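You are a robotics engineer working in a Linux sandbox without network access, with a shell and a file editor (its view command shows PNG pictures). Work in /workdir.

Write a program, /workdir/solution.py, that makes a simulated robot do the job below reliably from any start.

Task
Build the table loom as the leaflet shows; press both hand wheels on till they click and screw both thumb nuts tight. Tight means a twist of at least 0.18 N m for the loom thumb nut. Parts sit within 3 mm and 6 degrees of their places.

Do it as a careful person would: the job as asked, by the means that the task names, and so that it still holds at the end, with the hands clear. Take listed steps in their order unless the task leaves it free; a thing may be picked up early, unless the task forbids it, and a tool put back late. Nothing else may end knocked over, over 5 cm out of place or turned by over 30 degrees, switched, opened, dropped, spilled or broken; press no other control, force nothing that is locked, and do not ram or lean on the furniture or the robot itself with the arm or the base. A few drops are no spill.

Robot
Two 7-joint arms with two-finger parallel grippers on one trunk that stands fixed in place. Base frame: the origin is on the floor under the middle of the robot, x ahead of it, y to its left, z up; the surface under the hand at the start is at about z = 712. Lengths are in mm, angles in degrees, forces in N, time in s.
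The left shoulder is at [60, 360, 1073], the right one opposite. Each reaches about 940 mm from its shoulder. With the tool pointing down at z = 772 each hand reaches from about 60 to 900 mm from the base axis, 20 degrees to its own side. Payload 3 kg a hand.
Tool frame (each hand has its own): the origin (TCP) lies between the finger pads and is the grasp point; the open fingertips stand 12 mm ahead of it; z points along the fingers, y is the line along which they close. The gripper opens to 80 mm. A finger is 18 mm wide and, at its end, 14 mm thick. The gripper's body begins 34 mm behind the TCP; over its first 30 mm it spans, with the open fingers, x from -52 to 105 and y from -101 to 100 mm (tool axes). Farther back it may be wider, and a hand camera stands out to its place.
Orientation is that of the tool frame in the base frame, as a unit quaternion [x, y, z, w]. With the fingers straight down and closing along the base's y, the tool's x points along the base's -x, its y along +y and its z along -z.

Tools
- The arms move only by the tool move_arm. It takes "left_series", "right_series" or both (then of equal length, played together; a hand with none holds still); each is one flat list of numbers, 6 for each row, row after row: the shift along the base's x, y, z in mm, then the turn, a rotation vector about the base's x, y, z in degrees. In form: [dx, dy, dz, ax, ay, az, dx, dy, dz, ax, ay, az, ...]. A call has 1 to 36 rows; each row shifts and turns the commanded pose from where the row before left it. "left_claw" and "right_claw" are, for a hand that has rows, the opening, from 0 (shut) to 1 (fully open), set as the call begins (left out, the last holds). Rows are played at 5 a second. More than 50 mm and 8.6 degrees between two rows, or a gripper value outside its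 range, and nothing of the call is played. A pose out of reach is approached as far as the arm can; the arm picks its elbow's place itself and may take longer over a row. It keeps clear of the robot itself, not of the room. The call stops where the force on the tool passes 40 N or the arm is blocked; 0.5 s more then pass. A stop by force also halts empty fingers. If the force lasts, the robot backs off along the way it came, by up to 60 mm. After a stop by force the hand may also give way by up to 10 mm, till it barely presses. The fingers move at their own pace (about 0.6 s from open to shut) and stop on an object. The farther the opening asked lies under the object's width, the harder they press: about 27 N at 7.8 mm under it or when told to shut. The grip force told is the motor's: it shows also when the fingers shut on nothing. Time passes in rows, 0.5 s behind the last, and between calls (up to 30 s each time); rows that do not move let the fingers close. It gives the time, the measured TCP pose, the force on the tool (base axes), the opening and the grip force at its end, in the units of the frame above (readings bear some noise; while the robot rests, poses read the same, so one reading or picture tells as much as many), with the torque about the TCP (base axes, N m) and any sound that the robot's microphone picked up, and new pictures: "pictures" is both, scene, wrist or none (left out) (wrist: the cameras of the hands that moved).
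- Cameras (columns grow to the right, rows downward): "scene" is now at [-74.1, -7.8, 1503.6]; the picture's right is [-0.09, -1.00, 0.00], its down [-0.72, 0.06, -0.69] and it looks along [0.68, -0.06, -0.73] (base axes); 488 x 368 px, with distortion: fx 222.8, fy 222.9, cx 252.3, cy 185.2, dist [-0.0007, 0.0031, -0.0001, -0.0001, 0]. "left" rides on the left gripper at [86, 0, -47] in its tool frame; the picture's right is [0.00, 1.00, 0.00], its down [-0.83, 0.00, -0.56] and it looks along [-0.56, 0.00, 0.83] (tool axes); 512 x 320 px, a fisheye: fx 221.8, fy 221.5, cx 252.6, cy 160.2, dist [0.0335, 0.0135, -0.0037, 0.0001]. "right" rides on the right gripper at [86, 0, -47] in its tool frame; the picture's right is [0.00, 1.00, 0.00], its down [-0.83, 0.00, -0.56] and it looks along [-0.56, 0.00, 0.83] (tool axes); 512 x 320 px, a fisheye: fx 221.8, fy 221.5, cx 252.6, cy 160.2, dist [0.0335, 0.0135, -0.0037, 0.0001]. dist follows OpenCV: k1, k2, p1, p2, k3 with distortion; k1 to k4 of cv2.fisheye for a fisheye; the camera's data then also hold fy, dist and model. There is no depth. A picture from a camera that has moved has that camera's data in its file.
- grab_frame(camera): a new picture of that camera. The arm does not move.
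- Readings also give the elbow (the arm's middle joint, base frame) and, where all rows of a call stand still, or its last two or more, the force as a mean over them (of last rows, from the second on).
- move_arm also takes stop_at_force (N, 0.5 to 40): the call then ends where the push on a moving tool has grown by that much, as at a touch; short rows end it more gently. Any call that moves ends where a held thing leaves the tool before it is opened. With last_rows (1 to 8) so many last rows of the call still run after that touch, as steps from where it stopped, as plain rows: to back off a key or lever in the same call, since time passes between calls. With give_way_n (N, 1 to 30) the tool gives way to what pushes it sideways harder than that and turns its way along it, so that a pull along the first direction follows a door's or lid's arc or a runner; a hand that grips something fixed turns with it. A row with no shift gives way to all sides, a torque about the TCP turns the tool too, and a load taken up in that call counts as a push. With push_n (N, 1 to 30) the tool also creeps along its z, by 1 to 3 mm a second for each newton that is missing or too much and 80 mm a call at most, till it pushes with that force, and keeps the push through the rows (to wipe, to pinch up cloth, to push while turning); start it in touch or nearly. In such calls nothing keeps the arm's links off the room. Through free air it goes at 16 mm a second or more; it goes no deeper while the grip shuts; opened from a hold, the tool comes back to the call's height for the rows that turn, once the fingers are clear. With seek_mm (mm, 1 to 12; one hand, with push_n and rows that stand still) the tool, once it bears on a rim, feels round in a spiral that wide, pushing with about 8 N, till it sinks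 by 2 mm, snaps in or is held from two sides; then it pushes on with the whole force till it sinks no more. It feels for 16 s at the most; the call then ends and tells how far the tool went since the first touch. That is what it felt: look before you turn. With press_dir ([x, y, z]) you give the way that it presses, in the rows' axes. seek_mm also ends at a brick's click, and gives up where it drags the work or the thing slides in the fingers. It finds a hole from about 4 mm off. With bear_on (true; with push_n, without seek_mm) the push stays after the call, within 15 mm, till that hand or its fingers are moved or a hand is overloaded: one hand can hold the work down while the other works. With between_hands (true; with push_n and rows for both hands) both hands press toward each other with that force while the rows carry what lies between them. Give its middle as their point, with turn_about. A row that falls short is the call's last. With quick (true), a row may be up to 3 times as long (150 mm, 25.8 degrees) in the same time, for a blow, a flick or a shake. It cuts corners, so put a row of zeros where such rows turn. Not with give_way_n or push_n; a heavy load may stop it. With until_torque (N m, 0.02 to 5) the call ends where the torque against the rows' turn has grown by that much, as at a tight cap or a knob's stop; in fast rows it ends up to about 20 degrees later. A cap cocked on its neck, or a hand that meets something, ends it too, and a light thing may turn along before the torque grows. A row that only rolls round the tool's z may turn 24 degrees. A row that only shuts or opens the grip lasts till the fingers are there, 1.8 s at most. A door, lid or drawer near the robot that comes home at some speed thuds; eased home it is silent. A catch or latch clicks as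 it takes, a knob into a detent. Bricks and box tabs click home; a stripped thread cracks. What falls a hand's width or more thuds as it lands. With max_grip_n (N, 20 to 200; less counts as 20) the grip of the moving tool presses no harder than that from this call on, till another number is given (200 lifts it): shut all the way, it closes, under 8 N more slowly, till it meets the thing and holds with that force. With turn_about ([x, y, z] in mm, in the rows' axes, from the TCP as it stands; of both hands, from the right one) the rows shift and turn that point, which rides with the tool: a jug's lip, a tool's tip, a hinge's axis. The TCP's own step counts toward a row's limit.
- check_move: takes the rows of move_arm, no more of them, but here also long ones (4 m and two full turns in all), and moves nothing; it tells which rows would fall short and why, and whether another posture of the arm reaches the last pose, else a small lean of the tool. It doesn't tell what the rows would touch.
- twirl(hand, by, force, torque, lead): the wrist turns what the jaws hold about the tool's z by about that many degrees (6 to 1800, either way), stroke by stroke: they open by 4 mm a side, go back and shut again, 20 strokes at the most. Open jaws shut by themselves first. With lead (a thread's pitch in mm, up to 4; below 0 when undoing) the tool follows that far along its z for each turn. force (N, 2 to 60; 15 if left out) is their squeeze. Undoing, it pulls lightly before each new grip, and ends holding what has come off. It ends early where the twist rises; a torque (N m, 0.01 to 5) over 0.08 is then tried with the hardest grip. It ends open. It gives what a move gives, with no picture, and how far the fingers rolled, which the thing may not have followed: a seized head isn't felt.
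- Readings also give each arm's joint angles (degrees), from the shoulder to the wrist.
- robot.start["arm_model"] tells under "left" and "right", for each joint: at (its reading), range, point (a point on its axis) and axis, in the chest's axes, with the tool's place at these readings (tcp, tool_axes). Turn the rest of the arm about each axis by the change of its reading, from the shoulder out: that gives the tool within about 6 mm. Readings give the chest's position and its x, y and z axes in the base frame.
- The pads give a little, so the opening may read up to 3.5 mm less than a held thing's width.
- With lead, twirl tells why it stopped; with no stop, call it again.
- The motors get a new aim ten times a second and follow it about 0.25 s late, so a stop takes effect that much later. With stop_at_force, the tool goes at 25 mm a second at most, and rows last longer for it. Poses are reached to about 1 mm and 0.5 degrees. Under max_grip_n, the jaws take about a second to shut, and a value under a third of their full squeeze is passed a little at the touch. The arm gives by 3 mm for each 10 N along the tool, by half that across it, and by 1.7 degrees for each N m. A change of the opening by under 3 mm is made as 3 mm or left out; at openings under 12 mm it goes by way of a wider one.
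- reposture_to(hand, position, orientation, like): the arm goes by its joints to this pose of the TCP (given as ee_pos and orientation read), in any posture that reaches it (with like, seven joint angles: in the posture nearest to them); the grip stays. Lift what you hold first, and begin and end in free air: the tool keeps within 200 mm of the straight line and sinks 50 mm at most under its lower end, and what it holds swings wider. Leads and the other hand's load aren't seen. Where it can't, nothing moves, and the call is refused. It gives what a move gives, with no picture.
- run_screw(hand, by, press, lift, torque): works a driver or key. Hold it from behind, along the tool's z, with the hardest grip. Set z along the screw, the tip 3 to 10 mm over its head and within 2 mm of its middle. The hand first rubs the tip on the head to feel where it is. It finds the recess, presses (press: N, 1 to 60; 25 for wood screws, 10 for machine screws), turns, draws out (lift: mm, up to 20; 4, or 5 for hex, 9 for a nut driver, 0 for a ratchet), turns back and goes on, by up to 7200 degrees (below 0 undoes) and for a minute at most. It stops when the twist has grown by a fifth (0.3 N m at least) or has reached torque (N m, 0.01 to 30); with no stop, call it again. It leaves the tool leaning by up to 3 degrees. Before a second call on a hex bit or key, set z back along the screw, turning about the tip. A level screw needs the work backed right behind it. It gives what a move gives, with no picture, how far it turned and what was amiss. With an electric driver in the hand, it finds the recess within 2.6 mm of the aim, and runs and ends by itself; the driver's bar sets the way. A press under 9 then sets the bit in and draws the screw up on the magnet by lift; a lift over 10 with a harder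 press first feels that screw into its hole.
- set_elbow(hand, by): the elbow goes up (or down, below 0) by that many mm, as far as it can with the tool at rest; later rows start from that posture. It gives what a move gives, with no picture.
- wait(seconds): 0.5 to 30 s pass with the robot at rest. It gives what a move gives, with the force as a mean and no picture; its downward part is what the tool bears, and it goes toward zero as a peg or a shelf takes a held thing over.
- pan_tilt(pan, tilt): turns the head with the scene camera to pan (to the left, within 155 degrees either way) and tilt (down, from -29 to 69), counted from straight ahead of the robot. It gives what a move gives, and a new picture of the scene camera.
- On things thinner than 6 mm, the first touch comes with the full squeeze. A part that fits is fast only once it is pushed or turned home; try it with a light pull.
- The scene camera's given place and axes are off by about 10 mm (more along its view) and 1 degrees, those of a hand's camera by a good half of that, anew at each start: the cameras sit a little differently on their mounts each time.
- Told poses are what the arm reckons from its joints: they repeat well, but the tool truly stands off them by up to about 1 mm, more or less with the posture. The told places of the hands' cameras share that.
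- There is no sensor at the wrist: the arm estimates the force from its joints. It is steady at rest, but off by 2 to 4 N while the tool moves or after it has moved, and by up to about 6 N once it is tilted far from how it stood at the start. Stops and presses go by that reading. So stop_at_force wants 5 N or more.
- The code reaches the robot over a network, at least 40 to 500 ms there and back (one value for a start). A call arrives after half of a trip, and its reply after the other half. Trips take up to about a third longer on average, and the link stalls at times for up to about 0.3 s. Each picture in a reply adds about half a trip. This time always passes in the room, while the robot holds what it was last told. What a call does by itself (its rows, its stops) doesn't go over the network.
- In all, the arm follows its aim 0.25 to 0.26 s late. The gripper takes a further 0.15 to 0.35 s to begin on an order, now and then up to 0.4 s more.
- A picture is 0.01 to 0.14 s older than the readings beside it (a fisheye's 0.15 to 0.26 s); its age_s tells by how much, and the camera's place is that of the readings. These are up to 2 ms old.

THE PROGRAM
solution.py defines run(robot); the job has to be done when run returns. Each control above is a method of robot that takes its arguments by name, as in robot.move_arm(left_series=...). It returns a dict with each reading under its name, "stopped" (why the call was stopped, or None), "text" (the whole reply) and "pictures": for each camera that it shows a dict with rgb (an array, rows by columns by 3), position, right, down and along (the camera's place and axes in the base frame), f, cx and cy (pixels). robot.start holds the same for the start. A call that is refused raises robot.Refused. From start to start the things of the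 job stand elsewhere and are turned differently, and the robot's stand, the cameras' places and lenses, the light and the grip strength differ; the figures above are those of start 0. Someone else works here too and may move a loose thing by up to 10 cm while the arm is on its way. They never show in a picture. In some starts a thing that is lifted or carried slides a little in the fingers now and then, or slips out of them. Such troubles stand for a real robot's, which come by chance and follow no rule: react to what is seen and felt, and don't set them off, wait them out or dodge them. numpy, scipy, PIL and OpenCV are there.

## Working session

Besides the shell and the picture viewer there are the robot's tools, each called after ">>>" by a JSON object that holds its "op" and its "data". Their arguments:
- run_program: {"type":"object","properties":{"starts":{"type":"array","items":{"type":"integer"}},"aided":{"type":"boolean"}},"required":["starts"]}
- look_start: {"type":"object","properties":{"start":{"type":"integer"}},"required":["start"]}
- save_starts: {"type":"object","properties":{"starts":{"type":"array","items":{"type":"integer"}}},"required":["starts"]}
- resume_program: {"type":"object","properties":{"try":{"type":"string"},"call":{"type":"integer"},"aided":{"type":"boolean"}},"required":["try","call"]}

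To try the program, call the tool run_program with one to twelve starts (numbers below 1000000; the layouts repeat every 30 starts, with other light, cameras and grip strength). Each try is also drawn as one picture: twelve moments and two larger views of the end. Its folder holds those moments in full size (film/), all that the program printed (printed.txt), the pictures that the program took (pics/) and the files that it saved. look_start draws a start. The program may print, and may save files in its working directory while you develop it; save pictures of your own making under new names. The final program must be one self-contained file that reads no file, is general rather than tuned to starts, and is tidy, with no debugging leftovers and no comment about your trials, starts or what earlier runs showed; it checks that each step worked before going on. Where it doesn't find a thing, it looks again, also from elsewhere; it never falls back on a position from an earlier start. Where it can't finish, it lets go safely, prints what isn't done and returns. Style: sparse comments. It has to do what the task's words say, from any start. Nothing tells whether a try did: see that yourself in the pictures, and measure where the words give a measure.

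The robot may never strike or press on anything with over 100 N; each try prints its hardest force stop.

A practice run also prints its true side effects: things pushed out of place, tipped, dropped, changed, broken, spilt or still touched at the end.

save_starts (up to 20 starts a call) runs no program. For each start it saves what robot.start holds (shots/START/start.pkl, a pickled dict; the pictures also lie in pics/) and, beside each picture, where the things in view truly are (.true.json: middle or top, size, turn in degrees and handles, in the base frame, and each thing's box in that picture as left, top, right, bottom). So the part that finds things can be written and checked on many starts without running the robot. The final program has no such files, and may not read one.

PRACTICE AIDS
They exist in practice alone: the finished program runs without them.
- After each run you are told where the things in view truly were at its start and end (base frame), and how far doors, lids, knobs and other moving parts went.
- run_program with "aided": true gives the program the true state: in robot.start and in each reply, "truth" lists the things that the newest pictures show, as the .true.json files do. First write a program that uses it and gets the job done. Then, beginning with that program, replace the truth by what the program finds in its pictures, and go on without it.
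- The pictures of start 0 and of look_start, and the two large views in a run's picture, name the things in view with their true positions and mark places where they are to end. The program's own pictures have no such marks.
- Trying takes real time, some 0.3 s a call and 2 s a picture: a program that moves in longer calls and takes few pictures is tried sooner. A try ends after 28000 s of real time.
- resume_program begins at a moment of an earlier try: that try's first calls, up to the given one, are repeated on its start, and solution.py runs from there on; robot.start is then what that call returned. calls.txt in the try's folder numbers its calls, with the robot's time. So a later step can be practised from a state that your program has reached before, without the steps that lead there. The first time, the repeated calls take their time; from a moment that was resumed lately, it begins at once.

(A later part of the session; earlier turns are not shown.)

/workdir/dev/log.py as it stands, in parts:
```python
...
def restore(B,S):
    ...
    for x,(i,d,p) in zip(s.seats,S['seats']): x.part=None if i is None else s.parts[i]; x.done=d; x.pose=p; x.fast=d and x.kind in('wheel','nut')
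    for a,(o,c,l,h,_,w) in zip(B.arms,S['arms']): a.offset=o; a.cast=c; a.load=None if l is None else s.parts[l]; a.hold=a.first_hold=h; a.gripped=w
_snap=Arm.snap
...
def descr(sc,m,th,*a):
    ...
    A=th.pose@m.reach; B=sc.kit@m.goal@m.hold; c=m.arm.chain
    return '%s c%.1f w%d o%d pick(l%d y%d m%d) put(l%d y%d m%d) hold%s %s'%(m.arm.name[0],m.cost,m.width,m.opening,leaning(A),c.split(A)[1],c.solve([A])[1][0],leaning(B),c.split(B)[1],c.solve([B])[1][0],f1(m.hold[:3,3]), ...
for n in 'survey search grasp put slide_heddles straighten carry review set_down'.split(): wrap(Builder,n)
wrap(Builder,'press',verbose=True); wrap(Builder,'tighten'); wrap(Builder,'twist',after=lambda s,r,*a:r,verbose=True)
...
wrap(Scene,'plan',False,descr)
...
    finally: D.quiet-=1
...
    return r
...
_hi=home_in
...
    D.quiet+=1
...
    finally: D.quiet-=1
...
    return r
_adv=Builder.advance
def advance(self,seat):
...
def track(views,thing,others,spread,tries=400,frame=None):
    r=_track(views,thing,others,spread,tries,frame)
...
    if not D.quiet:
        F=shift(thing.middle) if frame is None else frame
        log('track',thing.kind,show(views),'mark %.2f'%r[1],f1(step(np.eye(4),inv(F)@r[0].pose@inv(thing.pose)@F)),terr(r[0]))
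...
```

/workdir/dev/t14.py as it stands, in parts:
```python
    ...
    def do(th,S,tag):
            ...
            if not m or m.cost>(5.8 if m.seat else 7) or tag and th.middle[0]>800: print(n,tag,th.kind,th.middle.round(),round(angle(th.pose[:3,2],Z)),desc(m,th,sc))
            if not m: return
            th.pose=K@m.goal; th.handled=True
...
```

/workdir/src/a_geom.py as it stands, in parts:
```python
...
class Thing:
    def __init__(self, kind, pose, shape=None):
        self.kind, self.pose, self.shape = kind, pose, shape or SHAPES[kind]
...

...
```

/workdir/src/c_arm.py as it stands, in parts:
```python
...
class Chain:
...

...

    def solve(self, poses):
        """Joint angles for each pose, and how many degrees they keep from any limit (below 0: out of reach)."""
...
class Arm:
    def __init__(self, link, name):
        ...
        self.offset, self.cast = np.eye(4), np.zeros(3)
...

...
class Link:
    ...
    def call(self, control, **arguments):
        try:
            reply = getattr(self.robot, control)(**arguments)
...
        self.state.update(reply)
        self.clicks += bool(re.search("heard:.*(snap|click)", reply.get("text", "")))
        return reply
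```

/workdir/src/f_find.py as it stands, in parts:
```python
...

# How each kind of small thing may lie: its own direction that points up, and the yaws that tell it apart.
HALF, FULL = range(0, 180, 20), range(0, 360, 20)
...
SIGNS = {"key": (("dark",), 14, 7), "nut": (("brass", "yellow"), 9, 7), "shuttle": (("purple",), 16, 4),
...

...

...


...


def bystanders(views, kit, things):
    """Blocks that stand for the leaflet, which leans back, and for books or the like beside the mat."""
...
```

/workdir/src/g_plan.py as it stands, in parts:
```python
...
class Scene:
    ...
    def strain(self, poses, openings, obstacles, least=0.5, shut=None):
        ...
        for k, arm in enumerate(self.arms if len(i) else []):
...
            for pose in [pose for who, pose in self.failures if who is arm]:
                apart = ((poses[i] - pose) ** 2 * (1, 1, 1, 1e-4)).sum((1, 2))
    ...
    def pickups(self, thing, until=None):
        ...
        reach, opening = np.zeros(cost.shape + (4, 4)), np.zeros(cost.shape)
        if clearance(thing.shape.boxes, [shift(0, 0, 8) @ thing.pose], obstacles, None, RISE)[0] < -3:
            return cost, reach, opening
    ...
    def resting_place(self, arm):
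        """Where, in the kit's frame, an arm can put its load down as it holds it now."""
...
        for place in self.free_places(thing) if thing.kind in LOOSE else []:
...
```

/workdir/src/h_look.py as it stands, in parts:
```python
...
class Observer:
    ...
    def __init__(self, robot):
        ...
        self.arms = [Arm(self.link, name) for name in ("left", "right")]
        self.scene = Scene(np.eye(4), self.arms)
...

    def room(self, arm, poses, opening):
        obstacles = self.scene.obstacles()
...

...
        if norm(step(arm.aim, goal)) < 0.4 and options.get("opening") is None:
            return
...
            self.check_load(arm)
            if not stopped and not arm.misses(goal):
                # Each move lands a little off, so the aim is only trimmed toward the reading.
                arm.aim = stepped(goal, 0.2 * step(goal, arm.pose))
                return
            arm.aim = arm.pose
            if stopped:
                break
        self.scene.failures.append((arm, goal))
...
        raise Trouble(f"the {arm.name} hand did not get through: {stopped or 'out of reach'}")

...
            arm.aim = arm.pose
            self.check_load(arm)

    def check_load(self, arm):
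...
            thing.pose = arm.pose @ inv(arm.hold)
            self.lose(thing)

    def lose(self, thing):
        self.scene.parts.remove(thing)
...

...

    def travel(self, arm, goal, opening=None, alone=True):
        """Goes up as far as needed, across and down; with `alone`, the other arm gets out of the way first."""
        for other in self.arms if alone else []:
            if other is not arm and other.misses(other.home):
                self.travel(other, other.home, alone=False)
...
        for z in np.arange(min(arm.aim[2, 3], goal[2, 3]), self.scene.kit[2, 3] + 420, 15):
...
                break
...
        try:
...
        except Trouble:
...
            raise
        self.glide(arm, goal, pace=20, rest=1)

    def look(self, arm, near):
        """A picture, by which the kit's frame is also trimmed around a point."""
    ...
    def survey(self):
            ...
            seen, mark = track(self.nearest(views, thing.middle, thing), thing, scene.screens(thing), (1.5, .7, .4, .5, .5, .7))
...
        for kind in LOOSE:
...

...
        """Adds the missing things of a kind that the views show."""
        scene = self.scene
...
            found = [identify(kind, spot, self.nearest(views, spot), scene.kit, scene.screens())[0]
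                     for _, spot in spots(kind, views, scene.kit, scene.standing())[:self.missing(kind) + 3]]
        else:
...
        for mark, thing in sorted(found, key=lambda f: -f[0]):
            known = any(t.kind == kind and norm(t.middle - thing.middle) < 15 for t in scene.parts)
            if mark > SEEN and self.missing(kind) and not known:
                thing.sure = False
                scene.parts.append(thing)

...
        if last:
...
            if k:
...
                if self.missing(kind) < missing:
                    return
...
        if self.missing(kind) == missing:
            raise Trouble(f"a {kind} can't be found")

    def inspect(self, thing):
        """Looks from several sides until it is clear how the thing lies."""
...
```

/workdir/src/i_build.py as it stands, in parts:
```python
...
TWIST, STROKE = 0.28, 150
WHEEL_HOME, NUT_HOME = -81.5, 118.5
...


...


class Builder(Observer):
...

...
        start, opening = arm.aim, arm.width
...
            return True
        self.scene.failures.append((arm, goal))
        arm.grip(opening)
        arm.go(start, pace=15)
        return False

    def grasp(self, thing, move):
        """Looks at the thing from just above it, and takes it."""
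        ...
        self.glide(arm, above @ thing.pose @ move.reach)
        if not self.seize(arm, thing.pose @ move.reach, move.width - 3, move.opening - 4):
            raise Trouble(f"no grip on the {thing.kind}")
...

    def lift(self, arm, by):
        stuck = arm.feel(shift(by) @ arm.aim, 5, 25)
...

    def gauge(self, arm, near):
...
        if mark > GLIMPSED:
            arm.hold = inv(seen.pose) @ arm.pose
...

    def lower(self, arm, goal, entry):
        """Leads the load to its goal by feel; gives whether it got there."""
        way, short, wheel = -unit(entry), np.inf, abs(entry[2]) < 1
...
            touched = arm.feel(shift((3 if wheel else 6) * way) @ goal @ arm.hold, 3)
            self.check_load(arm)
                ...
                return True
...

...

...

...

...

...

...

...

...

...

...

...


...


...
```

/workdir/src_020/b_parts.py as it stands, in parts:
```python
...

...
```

```bash
cd /workdir && cat > /tmp/e.py <<'E'
exec(open('dev/ed.py').read())
sub(A,'self.sure, self.handled, self.setbacks = True, 0, 0','self.sure, self.handled, self.setbacks, self.origin = True, 0, 0, pose')
sub(G,'thing, places = arm.load, [(99, arm.origin)]','thing, places = arm.load, [(99, inv(self.kit) @ arm.load.origin)]')
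sub(G,'''            margin = arm.chain.solve(poses[i])[1]
            ease = (leaning(poses[i]) / 45) ** 2 + 3 / (gap + 0.5) + 5 / (np.abs(margin) + 1)
''','''            q, margin = arm.chain.solve(poses[i])
            ease = (leaning(poses[i]) / 45) ** 2 + 3 / (gap + 0.5) + 5 / (np.abs(margin) + 1) + np.maximum(-q[:, 5], 0) / 15
''')
sub(C,'''    def solve(self, poses):''','''    def eased(self, T):
        """The pose with no more lean than its distance calls for."""
        out = (T[:3, 3] - self.point[0]) * (1, 1, 0)
        lean = turn(unit(np.cross(-Z, out)), np.clip((norm(out) - 760) / 4, 0, 40))
        return shift(T[:3, 3]) @ lean @ turn(Z, self.split(T)[1]) @ DOWN

    def solve(self, poses):''')
sub(C,'self.load = self.hold = self.first_hold = self.gripped = self.origin = None','self.load = self.hold = self.first_hold = self.gripped = None\n        self.slid = self.cramped = False')
sub(C,'''        reply = getattr(self.robot, control)(**arguments)
''','''        try:
            reply = getattr(self.robot, control)(**arguments)
        except self.robot.Refused as refusal:
            raise Trouble(f"the robot refused {control}: {refusal}")
''')
# finding
sub(F,'''    "beam": [(Z, range(0, 360, 10))],
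    "rod": [(Z, range(0, 180, 10))],
    "bar": [(Z, range(0, 180, 10)), (-Z, range(0, 180, 10))],
''','')
sub(F,'''"wheel": (("red",), 15, 9), "beam": (("cream",), 13, 20), "blue heddle": (("blue",), 20, 25),
         "yellow heddle": (("yellow",), 20, 25)}''','''"wheel": (("red",), 15, 9)}''')
sub(F,'# How each kind of thing may lie','# How each kind of small thing may lie')
sub(F,'def bystanders(','''def footprints(kind, views, kit, things):
    """Rough poses for a large part that lies flat, from the patch of its colour."""
    shape, colours, cell, found = SHAPES[kind], COLOURS.get(kind, ("wood",)), 3.0, []
    points = lattice(np.arange(-232, 230, cell), np.arange(-520, 520, cell), MAT_Z + 15)
    own, green = (votes(views, apply(kit, points), c, things) for c in (colours, ("green",)))
    evidence = own * (ground(points) == MAT_Z if "wood" in colours else 1) - green
    for up, yaw in itertools.product({"beam": [Z], "rod": [Z], "bar": [Z, -Z]}.get(kind, [Y]), range(0, 360, 10)):
        pose, patch = turn(Z, yaw) @ upright(up) @ shift(-shape.middle), np.zeros((101, 101), np.float32)
        for piece in shape.pieces:
            cv2.fillConvexPoly(patch, cv2.convexHull((apply(pose, piece)[:, 1::-1] / cell + 50.5).astype(np.int32)), 1)
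        score = cv2.filter2D(evidence, -1, 2 * patch - cv2.dilate(patch, np.ones((5, 5))))
        place = points[np.unravel_index(score.argmax(), score.shape)]
        found.append((score.max(), Thing(kind, kit @ shift(place - 4 * Z) @ pose)))
    return [thing for _, thing in sorted(found, key=lambda f: -f[0])[:8]]


def home_in(views, thing, others):
    """The mark and the pose of a large part whose place is only roughly known."""
    for spread in (8, 4, 1.5):
        thing, mark = track(views, thing, others, np.full(6, spread), 1500)
    return mark, thing


def bystanders(''')
between(H,'    def glide(self','    def lose(self','''    def glide(self, arm, *goals, **options):
        goal = goals[-1]
        if norm(step(arm.aim, goal)) < 0.4 and options.get("opening") is None:
            return
        for way in (goals, [goal]):
            stopped = arm.go(*way, **options)
            self.check_load(arm)
            if not stopped and not arm.misses(goal):
                # Each move lands a little off, so the aim is only trimmed toward the reading.
                arm.aim = stepped(goal, 0.2 * step(goal, arm.pose))
                return
            arm.aim = arm.pose
            if stopped:
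                break
        self.scene.failures.append((arm, goal))
        arm.cramped = True
        raise Trouble(f"the {arm.name} hand did not get through: {stopped or 'out of reach'}")

    def unwind(self, arm):
        """Takes an arm that has wound itself up back to its plain posture."""
        here, home = arm.chain.solve([arm.pose, arm.home])[0]
        limit, arm.cramped = 35 if arm.cramped else 110, False
        if np.abs(arm.reading("joint angles") - here).max() > limit:
            above = raised(arm.aim, arm.home[2, 3])
            arm.go(above, shift(step(above, arm.home)[:3] / 2) @ above, pace=25)
            self.link.call("reposture_to", hand=arm.name, position=arm.home[:3, 3].tolist(), like=home.tolist(),
                           orientation=Rotation.from_matrix(arm.home[:3, :3]).as_quat().tolist())
            arm.aim = arm.pose
            self.check_load(arm)

    def check_load(self, arm):
        if arm.load and (arm.width < arm.gripped / 2 or "left the" in (self.link.state["stopped"] or "")):
            thing, arm.load, self.askew = arm.load, None, True
            thing.pose = arm.pose @ inv(arm.hold)
            self.lose(thing)

''')
between(H,'    def travel(self','    def look(self','''    def crossing(self, arm, start, end):
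        """Poses from start to end; the lean is taken off on the way if the wrist would come near to straight."""
        q, margin = arm.chain.solve(arm.line(start, end))
        plain = len(q) < 3 or margin.min() > 1.5 and q[:, 5].min() > 8
        return [start, end] if plain else [start, arm.chain.eased(start), arm.chain.eased(end), end]

    def travel(self, arm, goal, opening=None, alone=True):
        """Goes up as far as needed, across and down; with `alone`, the other arm gets out of the way first."""
        for other in self.arms if alone else []:
            if other is not arm and other.misses(other.home):
                self.travel(other, other.home, alone=False)
        self.unwind(arm)
        for z in np.arange(min(arm.aim[2, 3], goal[2, 3]), self.scene.kit[2, 3] + 420, 15):
            way = self.crossing(arm, raised(arm.aim, z), raised(goal, z))
            poses = way[:1] + [T for A, B in zip(way, way[1:]) for T in arm.line(A, B, 12)]
            if self.room(arm, poses, arm.width if opening is None else opening) >= ROOM:
                break
        self.glide(arm, way[0], pace=25)
        try:
            self.glide(arm, *way[1:], opening=opening, rest=1)
        except Trouble:
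            self.scene.failures += [(arm, goal)] * arm.cramped
            raise
        self.glide(arm, goal, pace=20, rest=1)

''')
sub(H,'''        self.scene = Scene(np.eye(4), self.arms)
''','''        self.scene = Scene(np.eye(4), self.arms)
        self.askew = False
''')
between(H,'    def discover(self','    def inspect(self','''    def discover(self, kind, views, guesses=()):
        """Adds the missing things of a kind that the views show."""
        scene = self.scene
        if kind in RESTS:
            found = [identify(kind, spot, self.nearest(views, spot), scene.kit, scene.screens())[0]
                     for _, spot in spots(kind, views, scene.kit, scene.standing())[:self.missing(kind) + 3]]
        else:
            found = [home_in(self.nearest(views, t.middle), t, scene.screens())
                     for t in [*guesses, *footprints(kind, views, scene.kit, scene.screens())]]
        for mark, thing in sorted(found, key=lambda f: -f[0]):
            known = any(t.kind == kind and norm(t.middle - thing.middle) < 15 for t in scene.parts)
            if mark > SEEN and self.missing(kind) and not known:
                thing.sure = False
                scene.parts.append(thing)

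    def search(self, kind, last=None):
        """Looks for missing things, first below where one was last, then all over the mat."""
        views, missing, guesses = [], self.missing(kind), []
        if last:
            height = apply(inv(self.scene.kit) @ last.pose, last.shape.corners)[:, 2].min() - MAT_Z
            guesses = [last.at(shift(0, 0, 4 - height) @ last.pose), last.at(last.origin)]
        for k in range(4 if last else 0):
            views.append(self.look_at(guesses[0], views, (230, 280)))
            if k:
                self.discover(kind, views[-3:], guesses)
                if self.missing(kind) < missing:
                    return
        self.discover(kind, [view for arm in self.arms for view in self.overview(arm)], guesses)
        if self.missing(kind) == missing:
            raise Trouble(f"a {kind} can't be found")

''')
sub(H,'thing.pose, thing.sure = seen.pose, mark > SEEN','thing.pose, thing.origin, thing.sure = seen.pose, seen.pose, mark > SEEN')
# building
sub(I,'''    askew = False

''','')
between(I,'    def seize(self','    def grasp(self','''    def seize(self, arm, goal, least, most):
        """Goes down and shuts the fingers; comes back unless they meet something of a width in that range."""
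        start, opening = arm.aim, arm.width
        if self.descend(arm, goal) and least < arm.grip(0) < most:
            return True
        self.scene.failures.append((arm, goal))
        arm.grip(opening)
        arm.go(start, pace=15)
        return False

''')
sub(I,'self.seize(arm, thing.pose @ move.reach, move.width)','self.seize(arm, thing.pose @ move.reach, move.width - 3, move.opening - 4)')
sub(I,'self.seize(arm, scene.kit @ poses[j], 6)','self.seize(arm, scene.kit @ poses[j], 3, 9)')
sub(I,'self.seize(holder, hold, 12)','self.seize(holder, hold, 9, 15)')
between(I,'        arm.load, arm.gripped, arm.origin =','    def lift(self','''        reach = inv(thing.pose) @ arm.pose
        thing.origin, arm.load, arm.gripped, arm.slid = thing.pose, thing, arm.width, arm.width > move.width + 2.5
        arm.hold = arm.first_hold = reach if arm.slid else squared(reach, move.hold)

''')
between(I,'    def gauge(self','    def shows_seated','''    def gauge(self, arm, near):
        """Looks how the load sits between the fingers; gives whether it has stayed as it was."""
        view, thing, hold = self.look(arm, near), arm.load, arm.first_hold
        tries = [track([view], thing.at(arm.pose @ inv(hold)), self.scene.screens(), spread, 800, arm.pose)
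                 for spread in ((1, 0.4, 0.7, 0.4, 1.5, 0.4), (2, 0.4, 5, 0.4, 1, 0.4), (4, 0.4, 4, 0.4, 9, 0.4))]
        k = np.argmax([mark - doubt for (_, mark), doubt in zip(tries, (0, 0.1, 0.16))])
        seen, mark = tries[k]
        if mark > GLIMPSED:
            arm.hold = inv(seen.pose) @ arm.pose
            arm.first_hold = arm.hold if k else hold
        moved = norm(apply(inv(arm.hold), thing.shape.corners) - apply(inv(hold), thing.shape.corners)).max()
        arm.slid |= abs(arm.width - arm.gripped) > 2.5 or thing.kind in TALL and (moved > 5 or mark < least_mark(thing))
        return not arm.slid and moved < 4

    def lower(self, arm, goal, entry):
        """Leads the load to its goal by feel; gives whether it got there."""
        way, short, wheel = -unit(entry), np.inf, abs(entry[2]) < 1
        for _ in range(5):
            touched = arm.feel(shift((3 if wheel else 6) * way) @ goal @ arm.hold, 3)
            self.check_load(arm)
            before, short = short, step(arm.pose, goal @ arm.hold)[:3] @ way
            # A wheel that misses its stub first pushes the beam ahead of it, so it has to get beyond its goal.
            if not touched or short < (-1.5 if wheel else 0.5):
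                return True
            if short > before - 0.7 or wheel and short < 6:
                return not wheel and short < min(5, 0.2 * norm(entry))
            if short > 6 and not self.gauge(arm, goal[:3, 3]):
                break
        return False

    def fits(self, arm, goal):
        """Whether the load is still held well enough for its seat."""
        pose = self.scene.kit @ goal @ arm.hold
        return not arm.slid and clearance(HAND, [pose], self.scene.obstacles(), arm.width)[0] > -1.5

    def put(self, arm, goal, entry, exact=True):
        """Brings the load into a pose in the kit's frame, against the direction of `entry`; gives whether it got there."""
        scene = self.scene
        before, near = shift(entry) @ goal, apply(scene.kit, goal[:3, 3])
        self.travel(arm, shift(0, 0, 20) @ scene.kit @ before @ arm.hold)
        self.gauge(arm, near)
        for aside in [0 * Y, 0 * Y] + [s * axis for axis in (np.cross(Y, unit(entry)), Y) for s in (-1.8, 1.8)]:
            for _ in range(3):
                if exact and not self.fits(arm, goal):
                    return False
                self.glide(arm, scene.kit @ before @ arm.hold, pace=10, rest=1)
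                steady = self.gauge(arm, near)
                if norm(step(arm.aim, scene.kit @ before @ arm.hold)) < 2 and (steady or not exact):
                    break
            self.glide(arm, scene.kit @ shift(aside) @ before @ arm.hold)
            start = arm.aim
            if self.lower(arm, scene.kit @ shift(aside) @ goal, scene.kit[:3, :3] @ entry):
                return True
            arm.feel(start, 5, 25)
            self.askew |= exact and aside.any()
        return False

    def let_go(self, arm, way):
        thing, arm.load = arm.load, None
        thing.pose, thing.handled, thing.sure = arm.pose @ inv(arm.hold), thing.handled + 1, not arm.slid
        arm.grip(arm.width + RELEASE)
        arm.go(shift(32 * way) @ arm.aim, pace=10, rest=1)

    def set_down(self, arm, goal):
        """Puts the load on the mat or back into its holder, if need be on whatever it meets there."""
        thing = arm.load
        if not self.put(arm, goal, (15 if thing.kind in LOOSE else 25) * Z, exact=False):
            arm.slid = True
            self.descend(arm, shift(0, 0, -40) @ arm.aim)
        self.let_go(arm, Z)
        thing.pose = self.scene.kit @ goal

''')
sub(I,'return mark > GLIMPSED and (rival < mark + 0.12 or norm(miss[:3] / play) < 3 and norm(miss[3:]) < 4), seen.pose',
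 'close = rival < mark + 0.12 or norm(miss[:3] / play) < 3 and norm(miss[3:]) < 4\n        return mark > least_mark(thing) and close, seen.pose')
sub(I,'''WHEEL_HOME, NUT_HOME = -81.5, 118.5
''','''WHEEL_HOME, NUT_HOME = -81.5, 118.5
TALL = ("side", "blue heddle", "yellow heddle")
PATIENCE = 12


def least_mark(thing):
    """Wooden parts stand out less against the wooden loom."""
    return GLIMPSED if "wood" in COLOURS.get(thing.kind, ("wood",)) else 0.8
''')
between(I,'    def carry(self','    def spare(self','''    def carry(self, thing, seats, aside=False):
        if not thing.sure:
            self.inspect(thing)
        move = self.scene.plan(thing, seats, aside)
        thing.setbacks += 1
        if not move:
            thing.sure = False
            self.slide_heddles(thing)
            raise Trouble(f"no way to take the {thing.kind}")
        arm, seat = move.arm, move.seat
        self.grasp(thing, move)
        self.lift(arm, 25 * Z)
        thing.setbacks, clicks = 0, self.link.clicks
        if arm.slid or not seat:
            return self.set_down(arm, self.scene.resting_place(arm) if arm.slid else move.goal)
        if not self.put(arm, move.goal, seat.entry):
            raise Trouble(f"the {thing.kind} does not go in")
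        self.let_go(arm, unit(self.scene.kit[:3, :3] @ seat.entry))
        view = self.look(arm, thing.middle)
        seat.part, seat.clicks = thing, clicks
        self.check_seat(seat, [view])
        seat.done = thing.kind not in ("wheel", "nut")

''')
sub(I,'''        if seat.part:
            return self.press(seat) if seat.kind == "wheel" else self.tighten(seat)
''','''        if seat.part:
            return {"wheel": self.press, "nut": self.tighten}.get(seat.kind, self.confirm)(seat)
''')
sub(I,'''        self.check_seat(seat, [view])
        seat.done = thing.kind not in ("wheel", "nut")
''','''        self.confirm(seat, view)

    def confirm(self, seat, *views):
        self.check_seat(seat, list(views))
        seat.done = seat.kind not in ("wheel", "nut")
''')
sub(I,'thing = max(self.spare(seat.kind), key=lambda t: apply(inv(scene.kit), t.middle)[1])','thing = min(self.spare(seat.kind), key=lambda t: (t.setbacks // 2, -apply(inv(scene.kit), t.middle)[1]))')
between(I,'    def free_hands(self','\n\ndef run(','''    def free_hands(self):
        for arm in self.arms:
            if arm.load:
                self.set_down(arm, self.scene.resting_place(arm))

    def withdraw(self):
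        self.free_hands()
        for arm in self.arms:
            self.travel(arm, arm.home, alone=False)

    def undone(self):
        return [seat for seat in self.scene.seats if not seat.done]

    def build(self):
        if not (attempt(self.survey) or attempt(self.survey)):
            return
        fewest, idle = len(self.undone()), 0
        while self.undone() and idle < PATIENCE:
            if attempt(self.free_hands):
                attempt(self.advance, self.undone()[0])
            idle = 0 if len(self.undone()) < fewest else idle + 1
            fewest = min(fewest, len(self.undone()))
        any(attempt(self.withdraw) for _ in range(3))


def attempt(action, *arguments):
    try:
        action(*arguments)
    except Trouble as trouble:
        print(f"Setback: {trouble}.")
        return False
    return True
''')
between(I,'def run(robot)',None,'''def run(robot):
    builder = Builder(robot)
    builder.build()
    undone = ", ".join(map(str, builder.undone()))
    print(f"Not done: {undone}." if undone else "The loom is built.")
''')
sub(LOG,"'survey search grasp put slide_heddles straighten carry review'","'survey search grasp put slide_heddles straighten carry review set_down'")
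sub(LOG,"_adv=Builder.advance","""_un=Builder.unwind
def unwind(self,arm):
    q=arm.reading('joint angles'); p=arm.chain.solve([arm.pose])[0][0]
    if np.abs(q-p).max()>45 or arm.cramped: log('wound',arm.name,arm.cramped,q.round().tolist(),p.round().tolist())
    return _un(self,arm)
Builder.unwind=unwind
_g=Builder.gauge
def gauge(self,arm,near):
    D.quiet+=1; D.marks=[]; h=arm.hold
    try: r=_g(self,arm,near)
    finally: D.quiet-=1
    log('gauge',arm.load.kind,'v%d'%D.n,'marks',' '.join('%.2f'%m for m in D.marks),f1(step(inv(h),inv(arm.hold))),'' if r else 'MOVED','SLID'*bool(arm.slid),terr(arm.load.at(arm.pose@inv(arm.hold))))
    return r
Builder.gauge=gauge; D.marks=[]
_hi=home_in
def home_in(views,thing,others):
    D.quiet+=1
    try: r=_hi(views,thing,others)
    finally: D.quiet-=1
    if r[0]>.55: log('home_in',show(views),show(thing),show(r[1]),'mark %.2f'%r[0],terr(r[1]))
    return r
_adv=Builder.advance""")
sub(LOG,"    if not D.quiet:\n        F=","    D.marks.append(r[1])\n    if not D.quiet:\n        F=")
sub(LOG,"a.hold=h; a.gripped=w","a.hold=a.first_hold=h; a.gripped=w")
E
python3 /tmp/e.py && python3 mk.py && export OMP_NUM_THREADS=1 OPENBLAS_NUM_THREADS=1 && (python3 dev/t14.py $(seq 0 14) > /tmp/o1 2>&1 & python3 dev/t14.py $(seq 15 29) > /tmp/o2 2>&1; wait; cat /tmp/o1 /tmp/o2 | sed "s/ hold\[[^]]*\]//; s/'stage', //; s/\.0//g; s/  */ /g" | awk '/^[0-9]+ [0-9]+s$/{t=t" "$2; next}{print} END{print t}')
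```

```text
0 early key [640. 97. 731.] 0 l c7.8 w26 o48 pick(l31 y-157 m41) put(l29 y-210 m33) ([-170, -100, -1], 0)
0 slide inf 4.270130518022572
0 early key [852. 13. 725.] 90 l c21.7 w26 o52 pick(l29 y-190 m7) put(l29 y-120 m12) ([-155, -70, -1], 90)
0 key [ 560. -180. 731.] 90 l c14.4 w26 o33 pick(l29 y-120 m12) put(l29 y-60 m41) ([-170, 290, -1], 90)
1 key [614. 306. 721.] 90 r c11.3 w26 o52 pick(l29 y250 m4) put(l59 y0 m13) ([-170, 290, -1], 0)
1 shuttle [511. 103. 726.] 0 NONE
2 early key [645. 108. 731.] 0 l c9.8 w26 o45 pick(l23 y18 m41) put(l20 y-60 m33) ([-170, -85, -1], 0)
2 slide inf 1.7896736493789034
2 early key [833. 42. 725.] 0 r c7.2 w18 o37 pick(l31 y177 m6) put(l29 y-60 m46) ([-170, -310, -1], 0)
3 early shuttle [ 827. -182. 724.] 22 r c7 w22 o38 pick(l8 y-1 m17) put(l30 y120 m46) ([-170, -310, -6], 0)
4 early key [ 828. -134. 725.] 0 r c6.2 w26 o52 pick(l15 y-26 m15) put(l15 y59 m33) ([-170, -100, -1], 0)
5 slide inf 4.363042153279997
5 early key [835. 35. 725.] 0 r c8 w26 o48 pick(l31 y181 m7) put(l29 y-59 m46) ([-170, -310, -1], 0)
6 wheel [ 580. -284. 738.] 0 NONE
7 early key [ 852. -131. 721.] 90 r c10.2 w26 o42 pick(l29 y185 m21) put(l59 y-30 m16) ([-170, -100, -1], 0)
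9 slide inf 4.138368047409498
9 early key [851. -17. 721.] 90 r c17.2 w26 o42 pick(l29 y206 m6) put(l30 y90 m40) ([-170, -310, -5], 90)
9 key [655. 304. 721.] 90 l c9.5 w26 o42 pick(l44 y99 m42) put(l45 y29 m22) ([-170, 290, -1], 0)
9 key [ 545. -420. 727.] 90 r c11.3 w26 o42 pick(l29 y90 m45) put(l59 y179 m16) ([-170, 290, -1], 0)
11 slide 5.834726953550415 1.6753056952549255
11 clear key [637. 133. 731.] 0 NONE
11 early key [834. -22. 725.] 0 r c5.5 w18 o34 pick(l29 y181 m13) put(l29 y-60 m46) ([-170, -310, -1], 0)
11 key [637. 133. 731.] 0 l c10.2 w26 o53 pick(l31 y109 m26) put(l29 y89 m41) ([-170, 290, -1], 0)
11 key [576. 114. 727.] 90 r c15.4 w26 o42 pick(l29 y199 m30) put(l30 y90 m32) ([10, -235, -5], 90)
11 key [ 725. -345. 727.] 90 r c10.8 w26 o42 pick(l29 y-90 m32) put(l59 y0 m14) ([-170, 290, -1], 0)
16 early key [853. -77. 721.] 90 r c16.1 w26 o42 pick(l29 y188 m14) put(l30 y30 m40) ([-170, -100, -5], 90)
16 key [ 545. -210. 727.] 90 l c11.7 w26 o42 pick(l44 y30 m10) put(l45 y90 m43) ([-170, 290, -1], 0)
19 slide inf 3.4504261771767366
19 early key [849. -9. 725.] 90 r c12 w26 o42 pick(l29 y178 m4) put(l29 y210 m12) ([-125, -310, -1], 90)
19 key [ 590. -420. 731.] 90 r c9.6 w18 o34 pick(l44 y-60 m35) put(l45 y0 m25) ([-170, 290, -1], 0)
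20 key [656. 291. 725.] 90 l c11.4 w18 o35 pick(l44 y-220 m5) put(l45 y-90 m37) near left key
20 key [585. 101. 731.] 90 l c8.8 w26 o42 pick(l0 y-15 m44) put(l0 y-90 m43) ([-170, 290, -1], 90)
27 key [ 622. -269. 731.] 0 l c6.5 w18 o44 pick(l30 y-196 m13) put(l29 y90 m17) far left key
27 shuttle [ 608. -178. 726.] 0 NONE
 31s 16s 29s 26s 15s 19s 22s 20s 17s 19s 16s 41s 19s 11s 11s 11s 20s 14s 10s 17s 25s 16s 22s 17s 20s 17s 15s 18s 20s 13s
```

```bash
cd /workdir && export OMP_NUM_THREADS=1 OPENBLAS_NUM_THREADS=1 && sed 's/            if not m: return$/            if not m:\n                print("  pick",sc.pickups(th)[0].min(),"sweep",clearance(th.shape.boxes,[shift(0,0,8)@th.pose],sc.obstacles(th),None,RISE),round(heading(th.pose[:3,0])),[(t.kind,apply(inv(K),t.middle).round().tolist(),th.boxes.gaps(t.boxes).min().round(1)) for t in sc.screens(th) if th.boxes.gaps(t.boxes).min()<25]); return/' dev/t14.py > /tmp/t14.py && cp /tmp/t14.py dev/t14.py && (python3 dev/t14.py 1 6 > /tmp/o1 & python3 dev/t14.py 27 11 > /tmp/o2; wait; cat /tmp/o1 /tmp/o2| grep -A1 NONE)
```

```text
1  shuttle [511. 103. 726.] 0 NONE
  pick inf sweep [-4.8] -11 [('holder', [-135.0, 195.0, -7.0], np.float64(-4.8))]
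--
6  wheel [ 580. -284.  738.] 0 NONE
  pick inf sweep [-7.39] 0 [('holder', [-135.0, -205.0, -10.0], np.float64(0.8)), ('wheel', [-135.0, -234.0, 6.0], np.float64(20.2)), ('shuttle', [-102.0, -176.0, -6.0], np.float64(-12.3))]
--
27  shuttle [ 608. -178.  726.] 0 NONE
  pick inf sweep [-6.2] 167 [('base', [0.0, 0.0, -7.0], np.float64(-6.9)), ('holder', [0.0, 0.0, -11.0], np.float64(23.7)), ('side', [-60.0, 0.0, 56.0], np.float64(2.1)), ('beam', [-8.0, -100.0, 30.0], np.float64(22.2)), ('wheel', [-83.0, -100.0, 30.0], np.float64(8.7))]
--
11 clear key [637. 133. 731.] 0 NONE
  pick inf sweep [6.59] -139 [('holder', [-135.0, 195.0, -7.0], np.float64(6.6)), ('holder', [-50.0, 315.0, -9.0], np.float64(22.3)), ('side', [-50.0, 285.0, 52.0], np.float64(20.9))]
```

```bash
cd /workdir && cat > /tmp/e.py <<'E'
exec(open('dev/ed.py').read())
sub(G,'[shift(0, 0, 8) @ thing.pose], obstacles, None, RISE)[0] < -3','[shift(0, 0, 25) @ thing.pose], obstacles, None, RISE)[0] < -4')
sub(B,'''                     [(flat(boat([(17, 2.2), (0, 4.8)]), 8.2), Z)]),
}
''','''                     [(flat(boat([(17, 2.2), (0, 4.8)]), 8.2), Z)]),
}
SHAPES["shuttle"].boxes = Boxes.around([box(x, y, 8) for x, y in ((21, 10.4), (30, 7.5), (36, 3))])
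''')
E
python3 /tmp/e.py && python3 mk.py && export OMP_NUM_THREADS=1 OPENBLAS_NUM_THREADS=1 && (python3 dev/t14.py 1 6 > /tmp/o1 & python3 dev/t14.py 27 10 > /tmp/o2; wait; cat /tmp/o1 /tmp/o2)
```

```text
1  key [614. 306. 721.] 90 l c9.7 w26 o42 pick(l29 y-86 m43) put(l59 y29 m17) hold[ 0. 10. 12.] ('stage', [-170.0, 290.0, -1.0], 0)
1 18s
6 22s
27  key [ 622. -269.  731.] 0 l c6.5 w18 o44 pick(l30 y-196 m13) put(l29 y90 m17) hold[ 4.  0. 12.] far left key
27 23s
10 16s
```

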